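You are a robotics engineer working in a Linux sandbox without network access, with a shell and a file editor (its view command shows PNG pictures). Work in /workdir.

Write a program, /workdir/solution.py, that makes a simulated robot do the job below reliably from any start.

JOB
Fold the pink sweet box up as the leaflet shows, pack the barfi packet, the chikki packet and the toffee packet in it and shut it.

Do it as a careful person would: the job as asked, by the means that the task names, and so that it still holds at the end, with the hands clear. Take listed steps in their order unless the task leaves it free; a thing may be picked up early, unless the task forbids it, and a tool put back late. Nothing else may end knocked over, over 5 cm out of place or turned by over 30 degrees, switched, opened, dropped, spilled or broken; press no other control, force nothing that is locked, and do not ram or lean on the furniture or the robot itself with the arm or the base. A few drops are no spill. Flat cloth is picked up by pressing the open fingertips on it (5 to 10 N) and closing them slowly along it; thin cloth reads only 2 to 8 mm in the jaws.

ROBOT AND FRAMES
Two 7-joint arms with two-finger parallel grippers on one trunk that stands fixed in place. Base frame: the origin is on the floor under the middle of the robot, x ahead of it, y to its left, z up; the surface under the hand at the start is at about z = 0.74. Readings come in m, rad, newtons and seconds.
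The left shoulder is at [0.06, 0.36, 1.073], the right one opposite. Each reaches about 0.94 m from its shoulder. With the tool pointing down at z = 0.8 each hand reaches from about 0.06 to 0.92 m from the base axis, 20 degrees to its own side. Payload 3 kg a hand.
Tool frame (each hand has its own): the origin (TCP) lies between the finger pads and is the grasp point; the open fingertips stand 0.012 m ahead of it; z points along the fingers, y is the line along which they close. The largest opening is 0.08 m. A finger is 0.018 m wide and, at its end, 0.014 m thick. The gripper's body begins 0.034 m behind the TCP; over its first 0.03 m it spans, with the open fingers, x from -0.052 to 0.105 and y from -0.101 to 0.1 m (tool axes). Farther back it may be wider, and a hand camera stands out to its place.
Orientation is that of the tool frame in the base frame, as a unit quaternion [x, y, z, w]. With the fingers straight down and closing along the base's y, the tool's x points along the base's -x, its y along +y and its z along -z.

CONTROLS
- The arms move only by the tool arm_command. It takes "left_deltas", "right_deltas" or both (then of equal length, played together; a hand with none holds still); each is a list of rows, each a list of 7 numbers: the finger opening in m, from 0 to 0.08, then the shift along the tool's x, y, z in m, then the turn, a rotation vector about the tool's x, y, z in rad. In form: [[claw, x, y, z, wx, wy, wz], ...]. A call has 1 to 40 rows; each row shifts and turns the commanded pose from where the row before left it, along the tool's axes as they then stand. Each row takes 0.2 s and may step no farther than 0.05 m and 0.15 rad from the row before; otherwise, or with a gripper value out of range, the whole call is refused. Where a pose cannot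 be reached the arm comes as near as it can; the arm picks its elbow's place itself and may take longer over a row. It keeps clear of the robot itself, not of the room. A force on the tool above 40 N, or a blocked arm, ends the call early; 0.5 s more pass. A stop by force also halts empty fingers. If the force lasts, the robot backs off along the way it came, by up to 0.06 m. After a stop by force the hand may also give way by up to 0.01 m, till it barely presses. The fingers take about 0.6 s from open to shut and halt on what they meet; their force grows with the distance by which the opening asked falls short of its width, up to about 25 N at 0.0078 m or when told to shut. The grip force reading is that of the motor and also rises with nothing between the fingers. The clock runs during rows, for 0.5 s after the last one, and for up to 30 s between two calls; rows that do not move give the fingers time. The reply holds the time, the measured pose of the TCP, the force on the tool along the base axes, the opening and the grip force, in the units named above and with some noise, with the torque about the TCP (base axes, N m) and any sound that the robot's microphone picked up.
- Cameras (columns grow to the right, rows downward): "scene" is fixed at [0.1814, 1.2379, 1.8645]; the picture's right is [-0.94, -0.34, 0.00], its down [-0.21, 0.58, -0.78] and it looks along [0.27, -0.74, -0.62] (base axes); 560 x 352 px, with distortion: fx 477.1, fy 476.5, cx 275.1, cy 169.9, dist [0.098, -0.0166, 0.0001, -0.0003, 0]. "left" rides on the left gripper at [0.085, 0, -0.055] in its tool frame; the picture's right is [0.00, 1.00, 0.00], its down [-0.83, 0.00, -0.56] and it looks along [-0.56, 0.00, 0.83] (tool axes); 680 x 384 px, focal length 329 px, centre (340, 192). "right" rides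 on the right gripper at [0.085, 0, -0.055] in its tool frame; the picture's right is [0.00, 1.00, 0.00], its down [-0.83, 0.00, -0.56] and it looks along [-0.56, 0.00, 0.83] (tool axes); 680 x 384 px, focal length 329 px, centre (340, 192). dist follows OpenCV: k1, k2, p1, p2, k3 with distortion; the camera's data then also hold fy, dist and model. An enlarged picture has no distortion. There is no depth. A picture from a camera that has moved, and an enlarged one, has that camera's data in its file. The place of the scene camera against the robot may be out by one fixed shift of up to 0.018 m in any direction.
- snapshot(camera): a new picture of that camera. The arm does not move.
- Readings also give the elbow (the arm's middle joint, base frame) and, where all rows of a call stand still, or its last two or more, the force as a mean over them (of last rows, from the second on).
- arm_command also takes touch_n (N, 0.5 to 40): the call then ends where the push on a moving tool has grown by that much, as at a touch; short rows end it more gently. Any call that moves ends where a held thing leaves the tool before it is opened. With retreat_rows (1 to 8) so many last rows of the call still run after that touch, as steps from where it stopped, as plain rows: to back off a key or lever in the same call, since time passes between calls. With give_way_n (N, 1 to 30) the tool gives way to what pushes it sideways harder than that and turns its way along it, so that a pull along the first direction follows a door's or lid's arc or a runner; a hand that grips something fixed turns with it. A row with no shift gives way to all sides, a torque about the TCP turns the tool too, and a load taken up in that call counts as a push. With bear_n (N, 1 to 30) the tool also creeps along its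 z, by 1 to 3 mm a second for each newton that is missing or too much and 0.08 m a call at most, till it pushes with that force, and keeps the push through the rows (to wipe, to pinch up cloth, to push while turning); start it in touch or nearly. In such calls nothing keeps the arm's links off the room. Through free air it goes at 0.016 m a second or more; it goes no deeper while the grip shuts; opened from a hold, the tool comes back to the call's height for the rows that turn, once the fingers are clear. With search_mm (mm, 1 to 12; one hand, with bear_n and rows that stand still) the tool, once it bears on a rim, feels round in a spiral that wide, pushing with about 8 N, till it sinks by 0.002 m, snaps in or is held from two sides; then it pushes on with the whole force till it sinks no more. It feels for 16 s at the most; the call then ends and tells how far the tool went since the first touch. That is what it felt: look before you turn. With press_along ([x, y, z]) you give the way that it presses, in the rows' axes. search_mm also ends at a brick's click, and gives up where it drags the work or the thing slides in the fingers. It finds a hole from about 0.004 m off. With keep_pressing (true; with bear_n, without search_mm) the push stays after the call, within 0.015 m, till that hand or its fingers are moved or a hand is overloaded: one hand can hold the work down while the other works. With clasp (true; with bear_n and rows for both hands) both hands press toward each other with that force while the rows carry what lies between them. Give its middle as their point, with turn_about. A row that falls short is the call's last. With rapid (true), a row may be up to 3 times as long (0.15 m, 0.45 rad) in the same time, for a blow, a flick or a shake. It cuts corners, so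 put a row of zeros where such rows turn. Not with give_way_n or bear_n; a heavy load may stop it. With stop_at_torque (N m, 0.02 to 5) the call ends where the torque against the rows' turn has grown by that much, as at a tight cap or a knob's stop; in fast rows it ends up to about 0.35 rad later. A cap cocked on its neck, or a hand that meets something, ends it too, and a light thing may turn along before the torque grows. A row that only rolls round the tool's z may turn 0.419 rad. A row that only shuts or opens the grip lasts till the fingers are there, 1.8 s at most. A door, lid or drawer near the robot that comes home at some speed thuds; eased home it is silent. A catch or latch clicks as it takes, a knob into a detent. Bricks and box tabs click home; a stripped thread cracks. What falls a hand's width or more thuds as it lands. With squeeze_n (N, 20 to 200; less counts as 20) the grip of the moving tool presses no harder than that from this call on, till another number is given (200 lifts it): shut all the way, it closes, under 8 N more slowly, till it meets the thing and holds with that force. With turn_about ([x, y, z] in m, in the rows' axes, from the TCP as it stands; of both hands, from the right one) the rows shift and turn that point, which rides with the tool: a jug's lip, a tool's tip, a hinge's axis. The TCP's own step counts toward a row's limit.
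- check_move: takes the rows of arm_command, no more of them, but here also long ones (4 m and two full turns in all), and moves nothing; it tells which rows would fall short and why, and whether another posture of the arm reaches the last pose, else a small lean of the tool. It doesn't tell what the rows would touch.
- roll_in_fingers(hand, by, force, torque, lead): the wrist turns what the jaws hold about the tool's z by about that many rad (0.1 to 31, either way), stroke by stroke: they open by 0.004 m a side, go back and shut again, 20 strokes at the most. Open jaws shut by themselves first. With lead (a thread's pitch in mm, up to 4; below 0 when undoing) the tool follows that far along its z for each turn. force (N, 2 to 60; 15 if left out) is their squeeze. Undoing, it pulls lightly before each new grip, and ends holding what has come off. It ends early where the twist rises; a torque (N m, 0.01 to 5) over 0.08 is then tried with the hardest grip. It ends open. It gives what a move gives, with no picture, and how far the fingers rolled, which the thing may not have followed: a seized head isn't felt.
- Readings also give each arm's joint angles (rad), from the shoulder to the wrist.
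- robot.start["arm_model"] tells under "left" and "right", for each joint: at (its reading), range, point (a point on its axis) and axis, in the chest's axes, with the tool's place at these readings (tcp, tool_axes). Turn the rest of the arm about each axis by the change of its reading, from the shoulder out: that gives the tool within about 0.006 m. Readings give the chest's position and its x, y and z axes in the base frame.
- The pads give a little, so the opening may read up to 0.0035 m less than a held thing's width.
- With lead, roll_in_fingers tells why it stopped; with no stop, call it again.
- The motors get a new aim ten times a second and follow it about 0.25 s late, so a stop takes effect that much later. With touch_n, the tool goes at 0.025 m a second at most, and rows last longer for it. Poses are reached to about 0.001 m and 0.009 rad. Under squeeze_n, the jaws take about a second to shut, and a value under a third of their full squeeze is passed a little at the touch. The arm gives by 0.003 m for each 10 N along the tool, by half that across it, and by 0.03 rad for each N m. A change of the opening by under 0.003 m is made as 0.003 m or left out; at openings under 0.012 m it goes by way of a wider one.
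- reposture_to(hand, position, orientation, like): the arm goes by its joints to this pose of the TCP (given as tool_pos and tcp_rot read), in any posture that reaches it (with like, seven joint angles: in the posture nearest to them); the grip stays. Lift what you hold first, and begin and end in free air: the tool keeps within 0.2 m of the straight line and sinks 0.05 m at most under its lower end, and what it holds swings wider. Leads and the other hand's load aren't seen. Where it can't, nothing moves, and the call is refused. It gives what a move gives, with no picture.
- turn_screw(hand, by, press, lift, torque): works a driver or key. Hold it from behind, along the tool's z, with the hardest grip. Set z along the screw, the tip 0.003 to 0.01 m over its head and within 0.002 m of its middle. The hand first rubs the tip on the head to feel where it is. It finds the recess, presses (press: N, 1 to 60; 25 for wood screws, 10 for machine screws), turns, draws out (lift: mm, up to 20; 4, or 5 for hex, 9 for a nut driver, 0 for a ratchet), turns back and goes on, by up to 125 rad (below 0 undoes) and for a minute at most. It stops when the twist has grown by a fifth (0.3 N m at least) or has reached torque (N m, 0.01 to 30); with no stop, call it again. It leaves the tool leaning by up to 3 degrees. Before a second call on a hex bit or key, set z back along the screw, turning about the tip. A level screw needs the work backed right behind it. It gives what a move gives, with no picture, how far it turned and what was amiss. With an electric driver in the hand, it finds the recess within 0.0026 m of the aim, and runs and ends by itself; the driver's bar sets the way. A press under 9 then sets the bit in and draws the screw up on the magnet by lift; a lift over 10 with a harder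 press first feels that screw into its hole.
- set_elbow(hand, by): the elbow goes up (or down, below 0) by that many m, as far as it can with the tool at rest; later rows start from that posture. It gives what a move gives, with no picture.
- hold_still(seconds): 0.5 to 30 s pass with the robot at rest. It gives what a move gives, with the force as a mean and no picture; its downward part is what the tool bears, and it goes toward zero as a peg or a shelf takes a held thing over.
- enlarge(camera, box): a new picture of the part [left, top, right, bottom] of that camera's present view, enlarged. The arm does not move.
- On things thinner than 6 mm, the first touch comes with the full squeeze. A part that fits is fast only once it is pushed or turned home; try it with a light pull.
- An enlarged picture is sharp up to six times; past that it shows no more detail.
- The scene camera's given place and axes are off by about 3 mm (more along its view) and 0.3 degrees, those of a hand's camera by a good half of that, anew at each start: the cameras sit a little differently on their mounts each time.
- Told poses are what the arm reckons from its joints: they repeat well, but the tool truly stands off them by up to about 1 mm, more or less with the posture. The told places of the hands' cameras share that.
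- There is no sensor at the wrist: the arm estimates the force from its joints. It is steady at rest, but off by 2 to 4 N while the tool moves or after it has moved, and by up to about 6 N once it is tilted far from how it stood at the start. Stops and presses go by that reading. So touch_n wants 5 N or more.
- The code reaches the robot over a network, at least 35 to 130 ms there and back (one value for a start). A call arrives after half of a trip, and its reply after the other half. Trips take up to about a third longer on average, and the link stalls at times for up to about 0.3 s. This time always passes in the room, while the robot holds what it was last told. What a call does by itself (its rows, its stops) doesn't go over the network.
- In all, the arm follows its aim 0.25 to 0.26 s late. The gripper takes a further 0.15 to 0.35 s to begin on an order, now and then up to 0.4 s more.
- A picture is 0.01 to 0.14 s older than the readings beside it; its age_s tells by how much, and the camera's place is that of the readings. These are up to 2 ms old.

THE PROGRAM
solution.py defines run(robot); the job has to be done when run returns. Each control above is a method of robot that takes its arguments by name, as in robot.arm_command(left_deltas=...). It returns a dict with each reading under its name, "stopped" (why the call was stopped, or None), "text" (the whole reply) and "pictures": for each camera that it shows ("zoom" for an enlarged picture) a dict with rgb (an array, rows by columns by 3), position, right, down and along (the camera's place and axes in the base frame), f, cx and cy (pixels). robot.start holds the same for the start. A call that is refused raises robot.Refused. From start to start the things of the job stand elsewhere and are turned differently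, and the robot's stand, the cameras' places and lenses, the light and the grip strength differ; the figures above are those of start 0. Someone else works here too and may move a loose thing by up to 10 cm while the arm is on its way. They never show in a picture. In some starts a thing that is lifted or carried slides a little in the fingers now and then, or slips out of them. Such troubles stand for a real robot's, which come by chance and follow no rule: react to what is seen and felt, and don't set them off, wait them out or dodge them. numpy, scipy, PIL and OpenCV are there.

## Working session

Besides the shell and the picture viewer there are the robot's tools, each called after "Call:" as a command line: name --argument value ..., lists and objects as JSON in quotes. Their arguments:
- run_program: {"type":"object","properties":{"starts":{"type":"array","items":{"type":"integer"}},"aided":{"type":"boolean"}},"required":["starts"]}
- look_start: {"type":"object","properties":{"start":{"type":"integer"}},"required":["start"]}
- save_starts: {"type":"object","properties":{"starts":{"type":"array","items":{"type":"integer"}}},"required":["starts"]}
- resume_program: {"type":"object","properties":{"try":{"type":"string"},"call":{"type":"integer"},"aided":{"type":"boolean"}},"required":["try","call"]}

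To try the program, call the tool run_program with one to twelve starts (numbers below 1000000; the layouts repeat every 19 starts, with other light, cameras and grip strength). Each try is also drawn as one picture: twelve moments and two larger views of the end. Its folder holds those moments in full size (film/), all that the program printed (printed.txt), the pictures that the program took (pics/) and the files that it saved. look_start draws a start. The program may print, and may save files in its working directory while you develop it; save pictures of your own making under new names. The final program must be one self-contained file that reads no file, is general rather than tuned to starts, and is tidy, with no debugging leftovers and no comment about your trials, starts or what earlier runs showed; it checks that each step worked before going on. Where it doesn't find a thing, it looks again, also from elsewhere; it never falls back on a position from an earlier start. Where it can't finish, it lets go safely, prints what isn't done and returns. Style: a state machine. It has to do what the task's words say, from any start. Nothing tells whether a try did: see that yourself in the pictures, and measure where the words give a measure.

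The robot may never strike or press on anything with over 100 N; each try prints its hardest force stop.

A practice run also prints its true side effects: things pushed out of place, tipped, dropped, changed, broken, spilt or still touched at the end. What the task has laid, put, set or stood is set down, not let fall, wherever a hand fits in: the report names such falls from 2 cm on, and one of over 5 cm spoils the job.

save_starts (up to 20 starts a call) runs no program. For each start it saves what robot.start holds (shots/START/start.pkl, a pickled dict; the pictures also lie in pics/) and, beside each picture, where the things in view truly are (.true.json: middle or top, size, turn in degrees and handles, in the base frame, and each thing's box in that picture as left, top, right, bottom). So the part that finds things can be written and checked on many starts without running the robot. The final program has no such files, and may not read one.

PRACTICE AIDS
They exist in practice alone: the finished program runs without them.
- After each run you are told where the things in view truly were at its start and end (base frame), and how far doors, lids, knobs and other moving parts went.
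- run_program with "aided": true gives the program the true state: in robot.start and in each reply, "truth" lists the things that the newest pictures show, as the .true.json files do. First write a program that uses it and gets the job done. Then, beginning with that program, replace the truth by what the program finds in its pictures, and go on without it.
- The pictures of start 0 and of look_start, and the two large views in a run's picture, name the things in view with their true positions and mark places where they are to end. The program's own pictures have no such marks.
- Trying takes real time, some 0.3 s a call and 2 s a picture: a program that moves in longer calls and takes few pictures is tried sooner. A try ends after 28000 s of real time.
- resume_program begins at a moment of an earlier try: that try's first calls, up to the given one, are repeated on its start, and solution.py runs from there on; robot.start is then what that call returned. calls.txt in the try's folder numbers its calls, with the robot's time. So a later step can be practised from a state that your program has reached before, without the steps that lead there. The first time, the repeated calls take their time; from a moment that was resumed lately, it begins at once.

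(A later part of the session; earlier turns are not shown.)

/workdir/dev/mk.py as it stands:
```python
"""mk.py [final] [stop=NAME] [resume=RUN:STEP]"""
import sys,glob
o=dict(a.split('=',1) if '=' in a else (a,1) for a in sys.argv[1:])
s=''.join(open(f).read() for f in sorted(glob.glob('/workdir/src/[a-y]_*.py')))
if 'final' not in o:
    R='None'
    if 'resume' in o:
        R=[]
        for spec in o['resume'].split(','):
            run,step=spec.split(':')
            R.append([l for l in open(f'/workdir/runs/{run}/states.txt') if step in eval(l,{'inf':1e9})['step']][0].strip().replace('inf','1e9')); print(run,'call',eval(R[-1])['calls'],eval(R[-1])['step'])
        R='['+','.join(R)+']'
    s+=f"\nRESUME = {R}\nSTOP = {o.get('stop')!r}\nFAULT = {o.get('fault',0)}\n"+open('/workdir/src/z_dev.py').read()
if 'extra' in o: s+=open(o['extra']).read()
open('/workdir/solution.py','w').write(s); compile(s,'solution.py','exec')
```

```bash
cd /workdir && ls && ls dev | tail -30 && diff -r src dev/src_088; python3 dev/mk.py final && cp solution.py dev/final_090.py && rm -rf dev/src_090 && cp -r src dev/src_090 && diff dev/final_088.py solution.py; wc solution.py
```

```text
dev
keep
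pics
runs
shots
solution.py
src
start0
src_062
src_068
src_072
src_081
src_088
sw.py
t1.py
t10.py
t11.py
t12.py
t13.py
t14.py
t15.py
t16.py
t17.py
t2.py
t3.py
t4.py
t5.py
t6.py
t7.py
t8.py
t9.py
v.py
x1.py
x_abort.py
x_crowd.py
x_drag.py
x_roll.py
xd.py
diff -r src/e_job.py dev/src_088/e_job.py
328,329c328
<             colour = picture.sample(picture.project(box.to_base(grid)), packet.wrapper(picture))[..., 0]
<             coloured = cv2.blur(np.clip(colour, 0, 1), (3, 3)) > 0.3  # evens out fringes along the card's edges
---
>             coloured = picture.sample(picture.project(box.to_base(grid)), packet.wrapper(picture))[..., 0] > 0.3
1433c1433,1434
<             coloured = picture.sample(picture.project(box.to_base(grid)), packet.wrapper(picture))[..., 0] > 0.3
---
>             colour = picture.sample(picture.project(box.to_base(grid)), packet.wrapper(picture))[..., 0]
>             coloured = cv2.blur(np.clip(colour, 0, 1), (3, 3)) > 0.3  # evens out fringes along the card's edges
 1570  9267 74462 solution.py
```

Call:
run_program --starts '[322,323,324,325,326,327,328,329,330,331,332,333]'

```text
start 322: the program ran to its end; ended at 921 s after 572 calls; force stops 0; side effects: none; picture: runs/090_start322/film.png
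truly, at the start (base frame, m): pink sweet box middle [0.522, 0.078, 0.741], turned -109.0 degrees; barfi packet middle [0.475, -0.304, 0.758], turned -114.0 degrees; pink sweet box inside top [0.526, 0.076, 0.743], turned -109.0 degrees; chikki packet middle [0.553, -0.338, 0.758], turned -114.0 degrees; toffee packet middle [0.631, -0.372, 0.758], turned -114.0 degrees; pink sweet box front wall middle [0.437, 0.107, 0.741], turned to 0.0 degrees (shut 90.0, open 0.0); pink sweet box right front ear middle [0.401, -0.001, 0.741], turned to -0.0 degrees (shut 90.0, open 0.0); pink sweet box right outer wall middle [0.48, -0.044, 0.741], turned to -0.0 degrees (shut 90.0, open 0.0); pink sweet box back wall middle [0.607, 0.048, 0.741], turned to -0.0 degrees (shut 90.0, open 0.0); pink sweet box left front ear middle [0.476, 0.214, 0.741], turned to -0.0 degrees (shut 90.0, open 0.0); pink sweet box left outer wall middle [0.564, 0.2, 0.741], turned to -0.0 degrees (shut 90.0, open 0.0); pink sweet box right wall top middle [0.467, -0.081, 0.741], turned to 0.0 degrees (shut 90.0, open 0.0); sweets board middle [0.553, -0.338, 0.745], turned -114.0 degrees; pink sweet box right back ear middle [0.568, -0.059, 0.741], turned to 0.0 degrees (shut 90.0, open 0.0); pink sweet box left back ear middle [0.642, 0.157, 0.741], turned to 0.0 degrees (shut 90.0, open 0.0); pink sweet box left wall top middle [0.577, 0.236, 0.741], turned to 0.0 degrees (shut 90.0, open 0.0)
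truly, at the end (base frame, m): pink sweet box middle [0.551, 0.162, 0.741], turned -85.0 degrees; pink sweet box right wall top middle [0.559, 0.072, 0.813], turned to 88.5 degrees (shut 90.0, open 0.0); pink sweet box left wall top middle [0.544, 0.252, 0.813], turned to 90.2 degrees (shut 90.0, open 0.0); pink sweet box right lid wing middle [0.56, 0.081, 0.785], turned to 90.7 degrees (shut 90.0, open 0.0); pink sweet box right outer wall middle [0.559, 0.069, 0.777], turned to 89.6 degrees (shut 90.0, open 0.0); pink sweet box left lid wing middle [0.546, 0.244, 0.785], turned to 90.0 degrees (shut 90.0, open 0.0); pink sweet box left outer wall middle [0.544, 0.255, 0.777], turned to 89.6 degrees (shut 90.0, open 0.0); pink sweet box right inner wall middle [0.559, 0.076, 0.778], turned to 90.9 degrees (shut 90.0, open 0.0); pink sweet box left inner wall middle [0.544, 0.248, 0.778], turned to 89.2 degrees (shut 90.0, open 0.0); pink sweet box lid middle [0.552, 0.162, 0.811], turned to 90.3 degrees (shut 90.0, open 0.0); pink sweet box back wall middle [0.605, 0.166, 0.777], turned to 91.0 degrees (shut 90.0, open 0.0); pink sweet box tuck flap middle [0.5, 0.158, 0.778], turned to 89.4 degrees (shut 90.0, open 0.0); pink sweet box front wall middle [0.497, 0.157, 0.777], turned to 89.3 degrees (shut 90.0, open 0.0); sweets board middle [0.553, -0.338, 0.745], turned -114.0 degrees; sweet box leaflet middle [0.942, 0.03, 0.873], turned -90.0 degrees
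truly, parts that move: pink sweet box front wall turns from 90 (shut) to 0 (open) degrees: 0 at the start, 0 to 140 on the way, 89.3 at the end; pink sweet box right front ear turns from 90 (shut) to 0 (open) degrees: -0 at the start, -7.2 to 148.7 on the way, 89.5 at the end; pink sweet box right outer wall turns from 90 (shut) to 0 (open) degrees: -0 at the start, -0.1 to 90.4 on the way, 89.6 at the end; pink sweet box back wall turns from 90 (shut) to 0 (open) degrees: -0 at the start, -0 to 148.2 on the way, 91 at the end; pink sweet box left front ear turns from 90 (shut) to 0 (open) degrees: -0 at the start, -7.2 to 145.9 on the way, 89.5 at the end; pink sweet box left outer wall turns from 90 (shut) to 0 (open) degrees: -0 at the start, -0 to 90.4 on the way, 89.6 at the end; pink sweet box right wall top turns from 90 (shut) to 0 (open) degrees: 0 at the start, -0.3 to 99.4 on the way, 88.5 at the end; pink sweet box right back ear turns from 90 (shut) to 0 (open) degrees: 0 at the start, -27.8 to 147.4 on the way, 89.5 at the end
The box is packed and shut.

start 323: the program ran to its end; ended at 918 s after 547 calls; force stops 0; side effects: none; picture: runs/090_start323/film.png
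truly, at the start (base frame, m): pink sweet box middle [0.569, 0.142, 0.741], turned -101.0 degrees; barfi packet middle [0.665, -0.184, 0.758], turned 156.0 degrees; pink sweet box inside top [0.573, 0.141, 0.743], turned -101.0 degrees; chikki packet middle [0.631, -0.262, 0.758], turned 156.0 degrees; toffee packet middle [0.596, -0.34, 0.758], turned 156.0 degrees; pink sweet box front wall middle [0.481, 0.158, 0.741], turned to 0.0 degrees (shut 90.0, open 0.0); pink sweet box right front ear middle [0.461, 0.046, 0.741], turned to -0.0 degrees (shut 90.0, open 0.0); pink sweet box right outer wall middle [0.545, 0.015, 0.741], turned to -0.0 degrees (shut 90.0, open 0.0); pink sweet box back wall middle [0.657, 0.125, 0.741], turned to -0.0 degrees (shut 90.0, open 0.0); pink sweet box left front ear middle [0.504, 0.27, 0.741], turned to -0.0 degrees (shut 90.0, open 0.0); sweets board middle [0.631, -0.262, 0.745], turned 156.0 degrees; pink sweet box left outer wall middle [0.593, 0.269, 0.741], turned to -0.0 degrees (shut 90.0, open 0.0); pink sweet box right wall top middle [0.538, -0.023, 0.741], turned to 0.0 degrees (shut 90.0, open 0.0); pink sweet box right back ear middle [0.635, 0.014, 0.741], turned to 0.0 degrees (shut 90.0, open 0.0); pink sweet box left back ear middle [0.677, 0.238, 0.741], turned to 0.0 degrees (shut 90.0, open 0.0); pink sweet box left wall top middle [0.6, 0.307, 0.741], turned to 0.0 degrees (shut 90.0, open 0.0)
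truly, at the end (base frame, m): pink sweet box right wall top middle [0.556, 0.069, 0.813], turned to 89.3 degrees (shut 90.0, open 0.0); pink sweet box left wall top middle [0.545, 0.249, 0.813], turned to 89.5 degrees (shut 90.0, open 0.0); pink sweet box right lid wing middle [0.557, 0.078, 0.784], turned to 90.2 degrees (shut 90.0, open 0.0); pink sweet box right outer wall middle [0.556, 0.066, 0.777], turned to 89.6 degrees (shut 90.0, open 0.0); pink sweet box left lid wing middle [0.547, 0.241, 0.784], turned to 90.4 degrees (shut 90.0, open 0.0); pink sweet box left outer wall middle [0.544, 0.253, 0.777], turned to 89.6 degrees (shut 90.0, open 0.0); pink sweet box right inner wall middle [0.556, 0.073, 0.778], turned to 90.1 degrees (shut 90.0, open 0.0); pink sweet box left inner wall middle [0.545, 0.246, 0.778], turned to 89.9 degrees (shut 90.0, open 0.0); pink sweet box lid middle [0.55, 0.159, 0.81], turned to 91.2 degrees (shut 90.0, open 0.0); pink sweet box back wall middle [0.603, 0.163, 0.777], turned to 91.0 degrees (shut 90.0, open 0.0); pink sweet box tuck flap middle [0.499, 0.156, 0.776], turned to 88.5 degrees (shut 90.0, open 0.0); pink sweet box front wall middle [0.496, 0.156, 0.777], turned to 89.3 degrees (shut 90.0, open 0.0); sweets board middle [0.631, -0.262, 0.745], turned 156.0 degrees
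truly, parts that move: pink sweet box front wall turns from 90 (shut) to 0 (open) degrees: 0 at the start, 0 to 140.6 on the way, 89.3 at the end; pink sweet box right front ear turns from 90 (shut) to 0 (open) degrees: -0 at the start, -8.6 to 149.6 on the way, 89.5 at the end; pink sweet box right outer wall turns from 90 (shut) to 0 (open) degrees: -0 at the start, -0.2 to 90.4 on the way, 89.6 at the end; pink sweet box back wall turns from 90 (shut) to 0 (open) degrees: -0 at the start, -0 to 148.3 on the way, 91 at the end; pink sweet box left front ear turns from 90 (shut) to 0 (open) degrees: -0 at the start, -8.6 to 147.7 on the way, 89.5 at the end; pink sweet box left outer wall turns from 90 (shut) to 0 (open) degrees: -0 at the start, -0 to 90.4 on the way, 89.6 at the end; pink sweet box right wall top turns from 90 (shut) to 0 (open) degrees: 0 at the start, -0.3 to 99.4 on the way, 89.3 at the end; pink sweet box right back ear turns from 90 (shut) to 0 (open) degrees: 0 at the start, -27.9 to 146.4 on the way, 89.5 at the end
The box is packed and shut.

start 324: the program ran to its end; ended at 950 s after 593 calls; force stops 1, the hardest at 40 N; side effects: none; picture: runs/090_start324/film.png
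truly, at the start (base frame, m): pink sweet box middle [0.513, 0.113, 0.741], turned -117.0 degrees; barfi packet middle [0.475, -0.242, 0.758], turned -129.0 degrees; pink sweet box inside top [0.517, 0.111, 0.743], turned -117.0 degrees; chikki packet middle [0.541, -0.295, 0.758], turned -129.0 degrees; toffee packet middle [0.607, -0.348, 0.758], turned -129.0 degrees; pink sweet box left back ear middle [0.643, 0.175, 0.741], turned to 0.0 degrees (shut 90.0, open 0.0); pink sweet box left outer wall middle [0.572, 0.228, 0.741], turned to -0.0 degrees (shut 90.0, open 0.0); pink sweet box left wall top middle [0.589, 0.263, 0.741], turned to 0.0 degrees (shut 90.0, open 0.0); pink sweet box back wall middle [0.593, 0.073, 0.741], turned to -0.0 degrees (shut 90.0, open 0.0); pink sweet box left inner wall middle [0.607, 0.297, 0.741], turned to 0.0 degrees (shut 90.0, open 0.0); pink sweet box left front ear middle [0.486, 0.255, 0.741], turned to -0.0 degrees (shut 90.0, open 0.0); pink sweet box left lid wing middle [0.72, 0.129, 0.741], turned to 0.0 degrees (shut 90.0, open 0.0); pink sweet box front wall middle [0.434, 0.154, 0.741], turned to 0.0 degrees (shut 90.0, open 0.0); pink sweet box lid middle [0.671, 0.033, 0.741], turned to -0.0 degrees (shut 90.0, open 0.0); pink sweet box right back ear middle [0.54, -0.028, 0.741], turned to 0.0 degrees (shut 90.0, open 0.0); sweets board middle [0.541, -0.295, 0.745], turned -129.0 degrees
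truly, at the end (base frame, m): pink sweet box right wall top middle [0.552, 0.071, 0.813], turned to 89.4 degrees (shut 90.0, open 0.0); pink sweet box left wall top middle [0.544, 0.251, 0.813], turned to 88.8 degrees (shut 90.0, open 0.0); pink sweet box right outer wall middle [0.553, 0.068, 0.777], turned to 89.6 degrees (shut 90.0, open 0.0); pink sweet box right lid wing middle [0.554, 0.08, 0.784], turned to 92.2 degrees (shut 90.0, open 0.0); pink sweet box left outer wall middle [0.544, 0.255, 0.777], turned to 89.6 degrees (shut 90.0, open 0.0); pink sweet box left lid wing middle [0.547, 0.243, 0.784], turned to 91.0 degrees (shut 90.0, open 0.0); pink sweet box right inner wall middle [0.552, 0.075, 0.778], turned to 90.0 degrees (shut 90.0, open 0.0); pink sweet box left inner wall middle [0.545, 0.248, 0.778], turned to 90.6 degrees (shut 90.0, open 0.0); pink sweet box lid middle [0.549, 0.161, 0.81], turned to 91.5 degrees (shut 90.0, open 0.0); pink sweet box back wall middle [0.602, 0.164, 0.777], turned to 91.0 degrees (shut 90.0, open 0.0); pink sweet box front wall middle [0.494, 0.159, 0.777], turned to 89.3 degrees (shut 90.0, open 0.0); sweets board middle [0.541, -0.295, 0.745], turned -129.0 degrees; sweet box leaflet middle [0.895, 0.166, 0.873], turned -78.0 degrees
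truly, parts that move: pink sweet box left back ear turns from 90 (shut) to 0 (open) degrees: 0 at the start, -34.4 to 148.8 on the way, 89.5 at the end; pink sweet box left outer wall turns from 90 (shut) to 0 (open) degrees: -0 at the start, -0 to 90.4 on the way, 89.6 at the end; pink sweet box left wall top turns from 90 (shut) to 0 (open) degrees: 0 at the start, 0 to 90.1 on the way, 88.8 at the end; pink sweet box back wall turns from 90 (shut) to 0 (open) degrees: -0 at the start, -0 to 149.9 on the way, 91 at the end; pink sweet box left inner wall turns from 90 (shut) to 0 (open) degrees: 0 at the start, 0 to 109.8 on the way, 90.6 at the end; pink sweet box left front ear turns from 90 (shut) to 0 (open) degrees: -0 at the start, -9.4 to 147.8 on the way, 89.5 at the end; pink sweet box left lid wing turns from 90 (shut) to 0 (open) degrees: 0 at the start, -1.2 to 154.6 on the way, 91 at the end; pink sweet box front wall turns from 90 (shut) to 0 (open) degrees: 0 at the start, 0 to 141 on the way, 89.3 at the end
lift the front wall: a move was stopped: stopped in row 4 (right hand): the force on the tool passed its limit at 40 N (the readings are from after the stop); the commanded pose is now the measured one
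The box is packed and shut.

start 325: the program ran to its end; ended at 915 s after 554 calls; force stops 0; side effects: none; picture: runs/090_start325/film.png
truly, at the start (base frame, m): pink sweet box middle [0.531, 0.116, 0.741], turned -90.0 degrees; barfi packet middle [0.737, -0.143, 0.758], turned 172.0 degrees; pink sweet box inside top [0.535, 0.116, 0.743], turned -90.0 degrees; chikki packet middle [0.726, -0.227, 0.758], turned 172.0 degrees; toffee packet middle [0.714, -0.311, 0.758], turned 172.0 degrees; pink sweet box front wall middle [0.442, 0.116, 0.741], turned to -0.0 degrees (shut 90.0, open 0.0); pink sweet box back wall middle [0.621, 0.116, 0.741], turned to -0.0 degrees (shut 90.0, open 0.0); pink sweet box right front ear middle [0.444, 0.002, 0.741], turned to -0.0 degrees (shut 90.0, open 0.0); pink sweet box right outer wall middle [0.532, -0.013, 0.741], turned to -0.0 degrees (shut 90.0, open 0.0); pink sweet box left front ear middle [0.443, 0.229, 0.741], turned to -0.0 degrees (shut 90.0, open 0.0); pink sweet box left outer wall middle [0.531, 0.245, 0.741], turned to -0.0 degrees (shut 90.0, open 0.0); pink sweet box right back ear middle [0.62, 0.002, 0.741], turned to 0.0 degrees (shut 90.0, open 0.0); pink sweet box right wall top middle [0.532, -0.052, 0.741], turned to 0.0 degrees (shut 90.0, open 0.0); pink sweet box left back ear middle [0.619, 0.23, 0.741], turned to 0.0 degrees (shut 90.0, open 0.0); pink sweet box left wall top middle [0.531, 0.284, 0.741], turned to 0.0 degrees (shut 90.0, open 0.0); pink sweet box right inner wall middle [0.532, -0.09, 0.741], turned to 0.0 degrees (shut 90.0, open 0.0)
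truly, at the end (base frame, m): pink sweet box right wall top middle [0.561, 0.074, 0.813], turned to 89.8 degrees (shut 90.0, open 0.0); pink sweet box left wall top middle [0.541, 0.253, 0.813], turned to 90.3 degrees (shut 90.0, open 0.0); pink sweet box right lid wing middle [0.561, 0.082, 0.784], turned to 90.6 degrees (shut 90.0, open 0.0); pink sweet box right outer wall middle [0.561, 0.07, 0.777], turned to 89.6 degrees (shut 90.0, open 0.0); pink sweet box left lid wing middle [0.544, 0.245, 0.784], turned to 90.5 degrees (shut 90.0, open 0.0); pink sweet box left outer wall middle [0.541, 0.256, 0.777], turned to 89.6 degrees (shut 90.0, open 0.0); pink sweet box right inner wall middle [0.56, 0.077, 0.778], turned to 89.6 degrees (shut 90.0, open 0.0); pink sweet box left inner wall middle [0.541, 0.249, 0.778], turned to 89.2 degrees (shut 90.0, open 0.0); pink sweet box lid middle [0.551, 0.163, 0.811], turned to 91.1 degrees (shut 90.0, open 0.0); pink sweet box back wall middle [0.604, 0.169, 0.777], turned to 91.0 degrees (shut 90.0, open 0.0); pink sweet box tuck flap middle [0.5, 0.158, 0.777], turned to 88.6 degrees (shut 90.0, open 0.0); pink sweet box front wall middle [0.497, 0.157, 0.777], turned to 89.3 degrees (shut 90.0, open 0.0); sweets board middle [0.726, -0.227, 0.745], turned 172.0 degrees
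truly, parts that move: pink sweet box front wall turns from 90 (shut) to 0 (open) degrees: -0 at the start, -0 to 141.5 on the way, 89.3 at the end; pink sweet box back wall turns from 90 (shut) to 0 (open) degrees: -0 at the start, -0 to 149.7 on the way, 91 at the end; pink sweet box right front ear turns from 90 (shut) to 0 (open) degrees: -0 at the start, -10.4 to 148.6 on the way, 89.5 at the end; pink sweet box right outer wall turns from 90 (shut) to 0 (open) degrees: -0 at the start, -0 to 90.4 on the way, 89.6 at the end; pink sweet box left front ear turns from 90 (shut) to 0 (open) degrees: -0 at the start, -10.4 to 149 on the way, 89.5 at the end; pink sweet box left outer wall turns from 90 (shut) to 0 (open) degrees: -0 at the start, -0 to 90.4 on the way, 89.6 at the end; pink sweet box right back ear turns from 90 (shut) to 0 (open) degrees: 0 at the start, -33.3 to 148.7 on the way, 89.5 at the end; pink sweet box right wall top turns from 90 (shut) to 0 (open) degrees: 0 at the start, -0.3 to 99.4 on the way, 89.8 at the end
The box is packed and shut.

start 326: the program ran to its end; ended at 907 s after 567 calls; force stops 0; side effects: none; picture: runs/090_start326/film.png
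truly, at the start (base frame, m): pink sweet box middle [0.527, 0.127, 0.741], turned -86.0 degrees; barfi packet middle [0.584, -0.203, 0.758], turned -175.0 degrees; pink sweet box inside top [0.531, 0.128, 0.743], turned -86.0 degrees; chikki packet middle [0.592, -0.287, 0.758], turned -175.0 degrees; toffee packet middle [0.599, -0.372, 0.758], turned -175.0 degrees; pink sweet box front wall middle [0.438, 0.122, 0.741], turned to 0.0 degrees (shut 90.0, open 0.0); pink sweet box left front ear middle [0.432, 0.235, 0.741], turned to -0.0 degrees (shut 90.0, open 0.0); pink sweet box left outer wall middle [0.519, 0.256, 0.741], turned to -0.0 degrees (shut 90.0, open 0.0); pink sweet box left wall top middle [0.516, 0.295, 0.741], turned to 0.0 degrees (shut 90.0, open 0.0); pink sweet box back wall middle [0.617, 0.133, 0.741], turned to -0.0 degrees (shut 90.0, open 0.0); pink sweet box left back ear middle [0.608, 0.247, 0.741], turned to 0.0 degrees (shut 90.0, open 0.0); pink sweet box left inner wall middle [0.514, 0.333, 0.741], turned to 0.0 degrees (shut 90.0, open 0.0); pink sweet box right front ear middle [0.447, 0.008, 0.741], turned to -0.0 degrees (shut 90.0, open 0.0); pink sweet box right outer wall middle [0.536, -0.001, 0.741], turned to -0.0 degrees (shut 90.0, open 0.0); sweets board middle [0.592, -0.287, 0.745], turned -175.0 degrees; pink sweet box right back ear middle [0.622, 0.019, 0.741], turned to 0.0 degrees (shut 90.0, open 0.0)
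truly, at the end (base frame, m): pink sweet box right wall top middle [0.557, 0.077, 0.813], turned to 89.8 degrees (shut 90.0, open 0.0); pink sweet box left wall top middle [0.547, 0.257, 0.813], turned to 89.7 degrees (shut 90.0, open 0.0); pink sweet box right lid wing middle [0.558, 0.085, 0.785], turned to 90.4 degrees (shut 90.0, open 0.0); pink sweet box right outer wall middle [0.557, 0.073, 0.777], turned to 89.6 degrees (shut 90.0, open 0.0); pink sweet box left lid wing middle [0.549, 0.248, 0.785], turned to 90.8 degrees (shut 90.0, open 0.0); pink sweet box left outer wall middle [0.547, 0.26, 0.777], turned to 89.6 degrees (shut 90.0, open 0.0); pink sweet box right inner wall middle [0.557, 0.08, 0.778], turned to 89.6 degrees (shut 90.0, open 0.0); pink sweet box left inner wall middle [0.548, 0.253, 0.778], turned to 89.8 degrees (shut 90.0, open 0.0); pink sweet box lid middle [0.552, 0.167, 0.811], turned to 90.5 degrees (shut 90.0, open 0.0); pink sweet box back wall middle [0.605, 0.17, 0.777], turned to 91.0 degrees (shut 90.0, open 0.0); pink sweet box tuck flap middle [0.501, 0.164, 0.778], turned to 89.2 degrees (shut 90.0, open 0.0); pink sweet box front wall middle [0.498, 0.164, 0.777], turned to 89.3 degrees (shut 90.0, open 0.0); sweets board middle [0.592, -0.287, 0.745], turned -175.0 degrees; sweet box leaflet middle [0.941, 0.141, 0.873], turned -85.0 degrees
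truly, parts that move: pink sweet box front wall turns from 90 (shut) to 0 (open) degrees: 0 at the start, 0 to 141.2 on the way, 89.3 at the end; pink sweet box left front ear turns from 90 (shut) to 0 (open) degrees: -0 at the start, -9.8 to 147.3 on the way, 89.5 at the end; pink sweet box left outer wall turns from 90 (shut) to 0 (open) degrees: -0 at the start, -0 to 90.4 on the way, 89.6 at the end; pink sweet box left wall top turns from 90 (shut) to 0 (open) degrees: 0 at the start, 0 to 99.2 on the way, 89.7 at the end; pink sweet box back wall turns from 90 (shut) to 0 (open) degrees: -0 at the start, -0 to 148.3 on the way, 91 at the end; pink sweet box left back ear turns from 90 (shut) to 0 (open) degrees: 0 at the start, -27.8 to 145.3 on the way, 89.5 at the end; pink sweet box left inner wall turns from 90 (shut) to 0 (open) degrees: 0 at the start, 0 to 109.6 on the way, 89.8 at the end; pink sweet box right front ear turns from 90 (shut) to 0 (open) degrees: -0 at the start, -9.8 to 147.1 on the way, 89.5 at the end
The box is packed and shut.

start 327: the program ran to its end; ended at 921 s after 567 calls; force stops 0; side effects: none; picture: runs/090_start327/film.png
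truly, at the start (base frame, m): pink sweet box middle [0.425, 0.073, 0.741], turned -80.0 degrees; barfi packet middle [0.611, -0.385, 0.758], turned 11.0 degrees; pink sweet box inside top [0.429, 0.074, 0.743], turned -80.0 degrees; chikki packet middle [0.595, -0.302, 0.758], turned 11.0 degrees; toffee packet middle [0.579, -0.218, 0.758], turned 11.0 degrees; sweets board middle [0.595, -0.302, 0.745], turned 11.0 degrees; pink sweet box front wall middle [0.337, 0.058, 0.741], turned to 0.0 degrees (shut 90.0, open 0.0); pink sweet box back wall middle [0.513, 0.089, 0.741], turned to -0.0 degrees (shut 90.0, open 0.0); pink sweet box right outer wall middle [0.448, -0.054, 0.741], turned to -0.0 degrees (shut 90.0, open 0.0); pink sweet box right front ear middle [0.358, -0.054, 0.741], turned to -0.0 degrees (shut 90.0, open 0.0); pink sweet box left outer wall middle [0.402, 0.2, 0.741], turned to -0.0 degrees (shut 90.0, open 0.0); pink sweet box left front ear middle [0.318, 0.17, 0.741], turned to -0.0 degrees (shut 90.0, open 0.0); pink sweet box right back ear middle [0.532, -0.023, 0.741], turned to 0.0 degrees (shut 90.0, open 0.0); pink sweet box right wall top middle [0.454, -0.092, 0.741], turned to 0.0 degrees (shut 90.0, open 0.0); pink sweet box left back ear middle [0.492, 0.201, 0.741], turned to 0.0 degrees (shut 90.0, open 0.0); pink sweet box right inner wall middle [0.461, -0.13, 0.741], turned to 0.0 degrees (shut 90.0, open 0.0)
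truly, at the end (base frame, m): pink sweet box left wall top middle [0.525, 0.251, 0.813], turned to 89.6 degrees (shut 90.0, open 0.0); pink sweet box right wall top middle [0.528, 0.071, 0.813], turned to 88.7 degrees (shut 90.0, open 0.0); pink sweet box left lid wing middle [0.527, 0.242, 0.785], turned to 91.4 degrees (shut 90.0, open 0.0); pink sweet box left outer wall middle [0.525, 0.254, 0.777], turned to 89.6 degrees (shut 90.0, open 0.0); pink sweet box right lid wing middle [0.529, 0.079, 0.785], turned to 90.5 degrees (shut 90.0, open 0.0); pink sweet box right outer wall middle [0.528, 0.067, 0.777], turned to 89.6 degrees (shut 90.0, open 0.0); pink sweet box left inner wall middle [0.525, 0.247, 0.778], turned to 89.8 degrees (shut 90.0, open 0.0); pink sweet box right inner wall middle [0.528, 0.074, 0.778], turned to 90.7 degrees (shut 90.0, open 0.0); pink sweet box lid middle [0.527, 0.161, 0.811], turned to 90.6 degrees (shut 90.0, open 0.0); pink sweet box back wall middle [0.58, 0.161, 0.777], turned to 91.0 degrees (shut 90.0, open 0.0); pink sweet box tuck flap middle [0.475, 0.16, 0.777], turned to 89.1 degrees (shut 90.0, open 0.0); pink sweet box front wall middle [0.472, 0.16, 0.777], turned to 89.3 degrees (shut 90.0, open 0.0); sweets board middle [0.595, -0.302, 0.745], turned 11.0 degrees; sweet box leaflet middle [0.84, 0.086, 0.873], turned -91.0 degrees
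truly, parts that move: pink sweet box front wall turns from 90 (shut) to 0 (open) degrees: 0 at the start, 0 to 141.2 on the way, 89.3 at the end; pink sweet box back wall turns from 90 (shut) to 0 (open) degrees: -0 at the start, -0 to 148.3 on the way, 91 at the end; pink sweet box right outer wall turns from 90 (shut) to 0 (open) degrees: -0 at the start, -0.2 to 90.4 on the way, 89.6 at the end; pink sweet box right front ear turns from 90 (shut) to 0 (open) degrees: -0 at the start, -9.8 to 151 on the way, 89.5 at the end; pink sweet box left outer wall turns from 90 (shut) to 0 (open) degrees: -0 at the start, -0 to 90.4 on the way, 89.6 at the end; pink sweet box left front ear turns from 90 (shut) to 0 (open) degrees: -0 at the start, -1 to 148.8 on the way, 89.5 at the end; pink sweet box right back ear turns from 90 (shut) to 0 (open) degrees: 0 at the start, -27.9 to 146.1 on the way, 89.5 at the end; pink sweet box right wall top turns from 90 (shut) to 0 (open) degrees: 0 at the start, -0.3 to 99.4 on the way, 88.7 at the end
The box is packed and shut.

start 328: the program ran to its end; ended at 965 s after 602 calls; force stops 1, the hardest at 40 N; side effects: none; picture: runs/090_start328/film.png
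truly, at the start (base frame, m): pink sweet box middle [0.436, 0.131, 0.741], turned -97.0 degrees; barfi packet middle [0.441, -0.342, 0.758], turned -39.0 degrees; pink sweet box inside top [0.44, 0.131, 0.743], turned -97.0 degrees; chikki packet middle [0.494, -0.276, 0.758], turned -39.0 degrees; toffee packet middle [0.547, -0.209, 0.758], turned -39.0 degrees; sweets board middle [0.494, -0.276, 0.745], turned -39.0 degrees; pink sweet box back wall middle [0.525, 0.12, 0.741], turned to -0.0 degrees (shut 90.0, open 0.0); pink sweet box lid middle [0.612, 0.108, 0.741], turned to -0.0 degrees (shut 90.0, open 0.0); pink sweet box left back ear middle [0.538, 0.233, 0.741], turned to 0.0 degrees (shut 90.0, open 0.0); pink sweet box left lid wing middle [0.626, 0.216, 0.741], turned to 0.0 degrees (shut 90.0, open 0.0); pink sweet box right back ear middle [0.509, 0.007, 0.741], turned to 0.0 degrees (shut 90.0, open 0.0); pink sweet box left outer wall middle [0.453, 0.259, 0.741], turned to -0.0 degrees (shut 90.0, open 0.0); pink sweet box right lid wing middle [0.598, 0.001, 0.741], turned to 0.0 degrees (shut 90.0, open 0.0); pink sweet box tuck flap middle [0.696, 0.097, 0.741], turned to -0.0 degrees (shut 90.0, open 0.0); pink sweet box left wall top middle [0.458, 0.298, 0.741], turned to 0.0 degrees (shut 90.0, open 0.0); pink sweet box right outer wall middle [0.42, 0.004, 0.741], turned to -0.0 degrees (shut 90.0, open 0.0)
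truly, at the end (base frame, m): pink sweet box right wall top middle [0.558, 0.074, 0.813], turned to 89.9 degrees (shut 90.0, open 0.0); pink sweet box left wall top middle [0.549, 0.254, 0.813], turned to 89.2 degrees (shut 90.0, open 0.0); pink sweet box right lid wing middle [0.559, 0.082, 0.785], turned to 89.3 degrees (shut 90.0, open 0.0); pink sweet box right outer wall middle [0.558, 0.071, 0.777], turned to 89.6 degrees (shut 90.0, open 0.0); pink sweet box left lid wing middle [0.55, 0.246, 0.785], turned to 90.1 degrees (shut 90.0, open 0.0); pink sweet box left outer wall middle [0.548, 0.258, 0.777], turned to 89.6 degrees (shut 90.0, open 0.0); pink sweet box right inner wall middle [0.558, 0.078, 0.778], turned to 89.5 degrees (shut 90.0, open 0.0); pink sweet box left inner wall middle [0.549, 0.251, 0.778], turned to 90.3 degrees (shut 90.0, open 0.0); pink sweet box lid middle [0.554, 0.164, 0.811], turned to 90.2 degrees (shut 90.0, open 0.0); pink sweet box back wall middle [0.607, 0.167, 0.777], turned to 91.0 degrees (shut 90.0, open 0.0); pink sweet box tuck flap middle [0.502, 0.162, 0.778], turned to 89.5 degrees (shut 90.0, open 0.0); pink sweet box front wall middle [0.499, 0.161, 0.777], turned to 89.3 degrees (shut 90.0, open 0.0); sweets board middle [0.494, -0.276, 0.745], turned -39.0 degrees; sweet box leaflet middle [0.887, 0.059, 0.873], turned -104.0 degrees
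truly, parts that move: pink sweet box back wall turns from 90 (shut) to 0 (open) degrees: -0 at the start, -0 to 149.3 on the way, 91 at the end; pink sweet box lid turns from 90 (shut) to 0 (open) degrees: -0 at the start, -106.2 to 90.2 on the way, 90.2 at the end; pink sweet box left back ear turns from 90 (shut) to 0 (open) degrees: 0 at the start, -31.7 to 146.9 on the way, 89.5 at the end; pink sweet box left lid wing turns from 90 (shut) to 0 (open) degrees: 0 at the start, -1.2 to 153.3 on the way, 90.1 at the end; pink sweet box right back ear turns from 90 (shut) to 0 (open) degrees: 0 at the start, -31.7 to 145.2 on the way, 89.5 at the end; pink sweet box left outer wall turns from 90 (shut) to 0 (open) degrees: -0 at the start, -0 to 90.4 on the way, 89.6 at the end; pink sweet box right lid wing turns from 90 (shut) to 0 (open) degrees: 0 at the start, -1.4 to 152.2 on the way, 89.3 at the end; pink sweet box tuck flap turns from 90 (shut) to 0 (open) degrees: -0 at the start, -1.5 to 129.7 on the way, 89.5 at the end
lift the front wall: a move was stopped: stopped in row 3 (left hand): the force on the tool passed its limit at 40 N (the readings are from after the stop); the commanded pose is now the measured one
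pack the toffee packet: a move was stopped: stopped in row 4 (right hand): the held thing left the tool; the commanded pose is now the measured one
The box is packed and shut.

start 329: the program ran to its end; ended at 955 s after 585 calls; force stops 0; side effects: none; picture: runs/090_start329/film.png
truly, at the start (base frame, m): pink sweet box middle [0.612, 0.23, 0.741], turned -43.0 degrees; barfi packet middle [0.692, -0.379, 0.758], turned 15.0 degrees; pink sweet box inside top [0.615, 0.233, 0.743], turned -43.0 degrees; chikki packet middle [0.67, -0.297, 0.758], turned 15.0 degrees; toffee packet middle [0.648, -0.215, 0.758], turned 15.0 degrees; sweets board middle [0.67, -0.297, 0.745], turned 15.0 degrees; pink sweet box front wall middle [0.551, 0.165, 0.741], turned to 0.0 degrees (shut 90.0, open 0.0); pink sweet box left front ear middle [0.469, 0.244, 0.741], turned to -0.0 degrees (shut 90.0, open 0.0); pink sweet box right front ear middle [0.635, 0.088, 0.741], turned to -0.0 degrees (shut 90.0, open 0.0); pink sweet box left outer wall middle [0.519, 0.319, 0.741], turned to -0.0 degrees (shut 90.0, open 0.0); pink sweet box right outer wall middle [0.706, 0.141, 0.741], turned to -0.0 degrees (shut 90.0, open 0.0); pink sweet box left wall top middle [0.491, 0.345, 0.741], turned to 0.0 degrees (shut 90.0, open 0.0); pink sweet box back wall middle [0.674, 0.295, 0.741], turned to -0.0 degrees (shut 90.0, open 0.0); pink sweet box right wall top middle [0.734, 0.114, 0.741], turned to 0.0 degrees (shut 90.0, open 0.0); pink sweet box left inner wall middle [0.463, 0.372, 0.741], turned to 0.0 degrees (shut 90.0, open 0.0); pink sweet box left back ear middle [0.59, 0.372, 0.741], turned to 0.0 degrees (shut 90.0, open 0.0)
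truly, at the end (base frame, m): pink sweet box right wall top middle [0.56, 0.068, 0.813], turned to 89.2 degrees (shut 90.0, open 0.0); pink sweet box left wall top middle [0.545, 0.248, 0.813], turned to 89.4 degrees (shut 90.0, open 0.0); pink sweet box right lid wing middle [0.56, 0.077, 0.785], turned to 91.0 degrees (shut 90.0, open 0.0); pink sweet box right outer wall middle [0.56, 0.065, 0.777], turned to 89.6 degrees (shut 90.0, open 0.0); pink sweet box left lid wing middle [0.547, 0.239, 0.785], turned to 91.0 degrees (shut 90.0, open 0.0); pink sweet box right inner wall middle [0.559, 0.072, 0.778], turned to 90.2 degrees (shut 90.0, open 0.0); pink sweet box left outer wall middle [0.544, 0.251, 0.777], turned to 89.6 degrees (shut 90.0, open 0.0); pink sweet box left inner wall middle [0.545, 0.244, 0.778], turned to 90.1 degrees (shut 90.0, open 0.0); pink sweet box lid middle [0.552, 0.158, 0.811], turned to 90.8 degrees (shut 90.0, open 0.0); pink sweet box back wall middle [0.605, 0.162, 0.777], turned to 91.0 degrees (shut 90.0, open 0.0); pink sweet box tuck flap middle [0.501, 0.154, 0.777], turned to 88.9 degrees (shut 90.0, open 0.0); pink sweet box front wall middle [0.498, 0.153, 0.777], turned to 89.3 degrees (shut 90.0, open 0.0); sweets board middle [0.67, -0.297, 0.745], turned 15.0 degrees; sweet box leaflet middle [0.97, 0.044, 0.873], turned -105.0 degrees
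truly, parts that move: pink sweet box front wall turns from 90 (shut) to 0 (open) degrees: 0 at the start, 0 to 142 on the way, 89.3 at the end; pink sweet box left front ear turns from 90 (shut) to 0 (open) degrees: -0 at the start, -11.5 to 146.6 on the way, 89.5 at the end; pink sweet box right front ear turns from 90 (shut) to 0 (open) degrees: -0 at the start, -11.5 to 148.4 on the way, 89.5 at the end; pink sweet box left outer wall turns from 90 (shut) to 0 (open) degrees: -0 at the start, -0 to 90.4 on the way, 89.6 at the end; pink sweet box right outer wall turns from 90 (shut) to 0 (open) degrees: -0 at the start, -0.1 to 90.4 on the way, 89.6 at the end; pink sweet box left wall top turns from 90 (shut) to 0 (open) degrees: 0 at the start, 0 to 90.6 on the way, 89.4 at the end; pink sweet box back wall turns from 90 (shut) to 0 (open) degrees: -0 at the start, -0 to 148.1 on the way, 91 at the end; pink sweet box right wall top turns from 90 (shut) to 0 (open) degrees: 0 at the start, -0.3 to 99.4 on the way, 89.2 at the end
pack the toffee packet: the toffee packet has been moved
The box is packed and shut.

start 330: the program ran to its end; ended at 882 s after 550 calls; force stops 0; side effects: none; picture: runs/090_start330/film.png
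truly, at the start (base frame, m): pink sweet box middle [0.571, 0.001, 0.741], turned -103.0 degrees; barfi packet middle [0.555, -0.308, 0.758], turned -153.0 degrees; pink sweet box inside top [0.575, 0.0, 0.743], turned -103.0 degrees; chikki packet middle [0.594, -0.384, 0.758], turned -153.0 degrees; toffee packet middle [0.632, -0.46, 0.758], turned -153.0 degrees; pink sweet box left back ear middle [0.682, 0.093, 0.741], turned to 0.0 degrees (shut 90.0, open 0.0); pink sweet box left outer wall middle [0.6, 0.127, 0.741], turned to -0.0 degrees (shut 90.0, open 0.0); pink sweet box left wall top middle [0.608, 0.165, 0.741], turned to 0.0 degrees (shut 90.0, open 0.0); sweets board middle [0.594, -0.384, 0.745], turned -153.0 degrees; pink sweet box left inner wall middle [0.616, 0.202, 0.741], turned to 0.0 degrees (shut 90.0, open 0.0); pink sweet box left lid wing middle [0.768, 0.068, 0.741], turned to 0.0 degrees (shut 90.0, open 0.0); pink sweet box back wall middle [0.659, -0.019, 0.741], turned to -0.0 degrees (shut 90.0, open 0.0); pink sweet box left front ear middle [0.51, 0.131, 0.741], turned to -0.0 degrees (shut 90.0, open 0.0); pink sweet box lid middle [0.745, -0.038, 0.741], turned to -0.0 degrees (shut 90.0, open 0.0); pink sweet box right inner wall middle [0.526, -0.2, 0.741], turned to 0.0 degrees (shut 90.0, open 0.0); pink sweet box front wall middle [0.484, 0.02, 0.741], turned to 0.0 degrees (shut 90.0, open 0.0)
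truly, at the end (base frame, m): pink sweet box right wall top middle [0.549, 0.074, 0.813], turned to 90.0 degrees (shut 90.0, open 0.0); pink sweet box left wall top middle [0.539, 0.254, 0.813], turned to 90.0 degrees (shut 90.0, open 0.0); pink sweet box right lid wing middle [0.55, 0.082, 0.785], turned to 89.9 degrees (shut 90.0, open 0.0); pink sweet box right outer wall middle [0.549, 0.071, 0.777], turned to 89.6 degrees (shut 90.0, open 0.0); pink sweet box left lid wing middle [0.541, 0.246, 0.785], turned to 90.3 degrees (shut 90.0, open 0.0); pink sweet box left outer wall middle [0.539, 0.258, 0.777], turned to 89.6 degrees (shut 90.0, open 0.0); pink sweet box right inner wall middle [0.549, 0.078, 0.778], turned to 89.4 degrees (shut 90.0, open 0.0); pink sweet box left inner wall middle [0.539, 0.25, 0.778], turned to 89.4 degrees (shut 90.0, open 0.0); pink sweet box lid middle [0.544, 0.164, 0.811], turned to 90.6 degrees (shut 90.0, open 0.0); pink sweet box back wall middle [0.597, 0.167, 0.777], turned to 91.1 degrees (shut 90.0, open 0.0); pink sweet box tuck flap middle [0.492, 0.161, 0.777], turned to 89.0 degrees (shut 90.0, open 0.0); pink sweet box front wall middle [0.489, 0.161, 0.777], turned to 89.3 degrees (shut 90.0, open 0.0); sweets board middle [0.594, -0.384, 0.745], turned -153.0 degrees
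truly, parts that move: pink sweet box left back ear turns from 90 (shut) to 0 (open) degrees: 0 at the start, -30.1 to 146.5 on the way, 89.5 at the end; pink sweet box left outer wall turns from 90 (shut) to 0 (open) degrees: -0 at the start, -0 to 90.4 on the way, 89.6 at the end; pink sweet box left wall top turns from 90 (shut) to 0 (open) degrees: 0 at the start, 0 to 99.2 on the way, 90 at the end; pink sweet box left inner wall turns from 90 (shut) to 0 (open) degrees: 0 at the start, 0 to 103.3 on the way, 89.4 at the end; pink sweet box left lid wing turns from 90 (shut) to 0 (open) degrees: 0 at the start, -1.3 to 153.6 on the way, 90.3 at the end; pink sweet box back wall turns from 90 (shut) to 0 (open) degrees: -0 at the start, -0 to 148.9 on the way, 91.1 at the end; pink sweet box left front ear turns from 90 (shut) to 0 (open) degrees: -0 at the start, -8.8 to 147.3 on the way, 89.5 at the end; pink sweet box lid turns from 90 (shut) to 0 (open) degrees: -0 at the start, -106.2 to 90.6 on the way, 90.6 at the end
The box is packed and shut.

start 331: the program ran to its end; ended at 902 s after 552 calls; force stops 0; side effects: none; picture: runs/090_start331/film.png
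truly, at the start (base frame, m): pink sweet box middle [0.537, -0.013, 0.741], turned -97.0 degrees; barfi packet middle [0.653, -0.377, 0.758], turned -83.0 degrees; pink sweet box inside top [0.541, -0.014, 0.743], turned -97.0 degrees; chikki packet middle [0.738, -0.366, 0.758], turned -83.0 degrees; toffee packet middle [0.822, -0.355, 0.758], turned -83.0 degrees; pink sweet box left outer wall middle [0.552, 0.115, 0.741], turned to -0.0 degrees (shut 90.0, open 0.0); pink sweet box left wall top middle [0.556, 0.154, 0.741], turned to 0.0 degrees (shut 90.0, open 0.0); pink sweet box left front ear middle [0.463, 0.11, 0.741], turned to -0.0 degrees (shut 90.0, open 0.0); pink sweet box left inner wall middle [0.561, 0.191, 0.741], turned to 0.0 degrees (shut 90.0, open 0.0); pink sweet box left back ear middle [0.638, 0.09, 0.741], turned to 0.0 degrees (shut 90.0, open 0.0); pink sweet box front wall middle [0.448, -0.003, 0.741], turned to -0.0 degrees (shut 90.0, open 0.0); pink sweet box back wall middle [0.626, -0.024, 0.741], turned to -0.0 degrees (shut 90.0, open 0.0); pink sweet box left lid wing middle [0.725, 0.074, 0.741], turned to 0.0 degrees (shut 90.0, open 0.0); sweets board middle [0.738, -0.366, 0.745], turned -83.0 degrees; pink sweet box right inner wall middle [0.513, -0.218, 0.741], turned to 0.0 degrees (shut 90.0, open 0.0); pink sweet box lid middle [0.713, -0.034, 0.741], turned to -0.0 degrees (shut 90.0, open 0.0)
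truly, at the end (base frame, m): pink sweet box right wall top middle [0.555, 0.074, 0.813], turned to 89.5 degrees (shut 90.0, open 0.0); pink sweet box left wall top middle [0.544, 0.254, 0.813], turned to 89.7 degrees (shut 90.0, open 0.0); pink sweet box right lid wing middle [0.556, 0.082, 0.785], turned to 89.5 degrees (shut 90.0, open 0.0); pink sweet box right outer wall middle [0.555, 0.071, 0.777], turned to 89.6 degrees (shut 90.0, open 0.0); pink sweet box left lid wing middle [0.546, 0.246, 0.785], turned to 90.5 degrees (shut 90.0, open 0.0); pink sweet box left outer wall middle [0.544, 0.258, 0.777], turned to 89.6 degrees (shut 90.0, open 0.0); pink sweet box right inner wall middle [0.555, 0.078, 0.778], turned to 89.9 degrees (shut 90.0, open 0.0); pink sweet box left inner wall middle [0.544, 0.25, 0.778], turned to 89.7 degrees (shut 90.0, open 0.0); pink sweet box lid middle [0.55, 0.164, 0.811], turned to 90.4 degrees (shut 90.0, open 0.0); pink sweet box back wall middle [0.603, 0.168, 0.777], turned to 91.0 degrees (shut 90.0, open 0.0); pink sweet box tuck flap middle [0.498, 0.161, 0.778], turned to 89.3 degrees (shut 90.0, open 0.0); pink sweet box front wall middle [0.495, 0.161, 0.777], turned to 89.3 degrees (shut 90.0, open 0.0); sweets board middle [0.738, -0.366, 0.745], turned -83.0 degrees; sweet box leaflet middle [0.984, -0.012, 0.873], turned -88.0 degrees
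truly, parts that move: pink sweet box left outer wall turns from 90 (shut) to 0 (open) degrees: -0 at the start, -0 to 90.4 on the way, 89.6 at the end; pink sweet box left wall top turns from 90 (shut) to 0 (open) degrees: 0 at the start, 0 to 99.2 on the way, 89.7 at the end; pink sweet box left front ear turns from 90 (shut) to 0 (open) degrees: -0 at the start, -10.6 to 147.7 on the way, 89.5 at the end; pink sweet box left inner wall turns from 90 (shut) to 0 (open) degrees: 0 at the start, 0 to 104.6 on the way, 89.7 at the end; pink sweet box left back ear turns from 90 (shut) to 0 (open) degrees: 0 at the start, -27.8 to 145.9 on the way, 89.5 at the end; pink sweet box front wall turns from 90 (shut) to 0 (open) degrees: -0 at the start, -0 to 141.6 on the way, 89.3 at the end; pink sweet box back wall turns from 90 (shut) to 0 (open) degrees: -0 at the start, -0 to 148.3 on the way, 91 at the end; pink sweet box left lid wing turns from 90 (shut) to 0 (open) degrees: 0 at the start, -1.4 to 154 on the way, 90.5 at the end
The box is packed and shut.

start 332: the program ran to its end; ended at 931 s after 587 calls; force stops 0; side effects: none; picture: runs/090_start332/film.png
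truly, at the start (base frame, m): pink sweet box middle [0.506, 0.162, 0.741], turned -46.0 degrees; barfi packet middle [0.426, -0.218, 0.758], turned -147.0 degrees; pink sweet box inside top [0.509, 0.165, 0.743], turned -46.0 degrees; chikki packet middle [0.472, -0.29, 0.758], turned -147.0 degrees; toffee packet middle [0.518, -0.361, 0.758], turned -147.0 degrees; sweets board middle [0.472, -0.29, 0.745], turned -147.0 degrees; pink sweet box front wall middle [0.442, 0.1, 0.741], turned to 0.0 degrees (shut 90.0, open 0.0); pink sweet box back wall middle [0.571, 0.224, 0.741], turned to -0.0 degrees (shut 90.0, open 0.0); pink sweet box left outer wall middle [0.417, 0.255, 0.741], turned to -0.0 degrees (shut 90.0, open 0.0); pink sweet box left front ear middle [0.364, 0.183, 0.741], turned to -0.0 degrees (shut 90.0, open 0.0); pink sweet box left back ear middle [0.491, 0.305, 0.741], turned to 0.0 degrees (shut 90.0, open 0.0); pink sweet box right outer wall middle [0.596, 0.069, 0.741], turned to -0.0 degrees (shut 90.0, open 0.0); pink sweet box right front ear middle [0.522, 0.019, 0.741], turned to -0.0 degrees (shut 90.0, open 0.0); pink sweet box left wall top middle [0.39, 0.283, 0.741], turned to 0.0 degrees (shut 90.0, open 0.0); pink sweet box right back ear middle [0.649, 0.141, 0.741], turned to 0.0 degrees (shut 90.0, open 0.0); pink sweet box right wall top middle [0.623, 0.041, 0.741], turned to 0.0 degrees (shut 90.0, open 0.0)
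truly, at the end (base frame, m): pink sweet box right wall top middle [0.543, 0.077, 0.813], turned to 89.3 degrees (shut 90.0, open 0.0); pink sweet box left wall top middle [0.532, 0.257, 0.813], turned to 89.6 degrees (shut 90.0, open 0.0); pink sweet box right lid wing middle [0.544, 0.085, 0.784], turned to 89.2 degrees (shut 90.0, open 0.0); pink sweet box right outer wall middle [0.543, 0.074, 0.777], turned to 89.6 degrees (shut 90.0, open 0.0); pink sweet box left lid wing middle [0.534, 0.249, 0.784], turned to 90.4 degrees (shut 90.0, open 0.0); pink sweet box left outer wall middle [0.532, 0.261, 0.777], turned to 89.6 degrees (shut 90.0, open 0.0); pink sweet box right inner wall middle [0.543, 0.081, 0.778], turned to 90.2 degrees (shut 90.0, open 0.0); pink sweet box left inner wall middle [0.532, 0.254, 0.778], turned to 89.8 degrees (shut 90.0, open 0.0); pink sweet box lid middle [0.538, 0.167, 0.811], turned to 91.0 degrees (shut 90.0, open 0.0); pink sweet box back wall middle [0.591, 0.171, 0.777], turned to 91.0 degrees (shut 90.0, open 0.0); pink sweet box tuck flap middle [0.486, 0.164, 0.777], turned to 88.6 degrees (shut 90.0, open 0.0); pink sweet box front wall middle [0.483, 0.164, 0.777], turned to 89.3 degrees (shut 90.0, open 0.0); sweet box leaflet middle [0.84, 0.029, 0.873], turned -99.0 degrees; sweets board middle [0.472, -0.29, 0.745], turned -147.0 degrees
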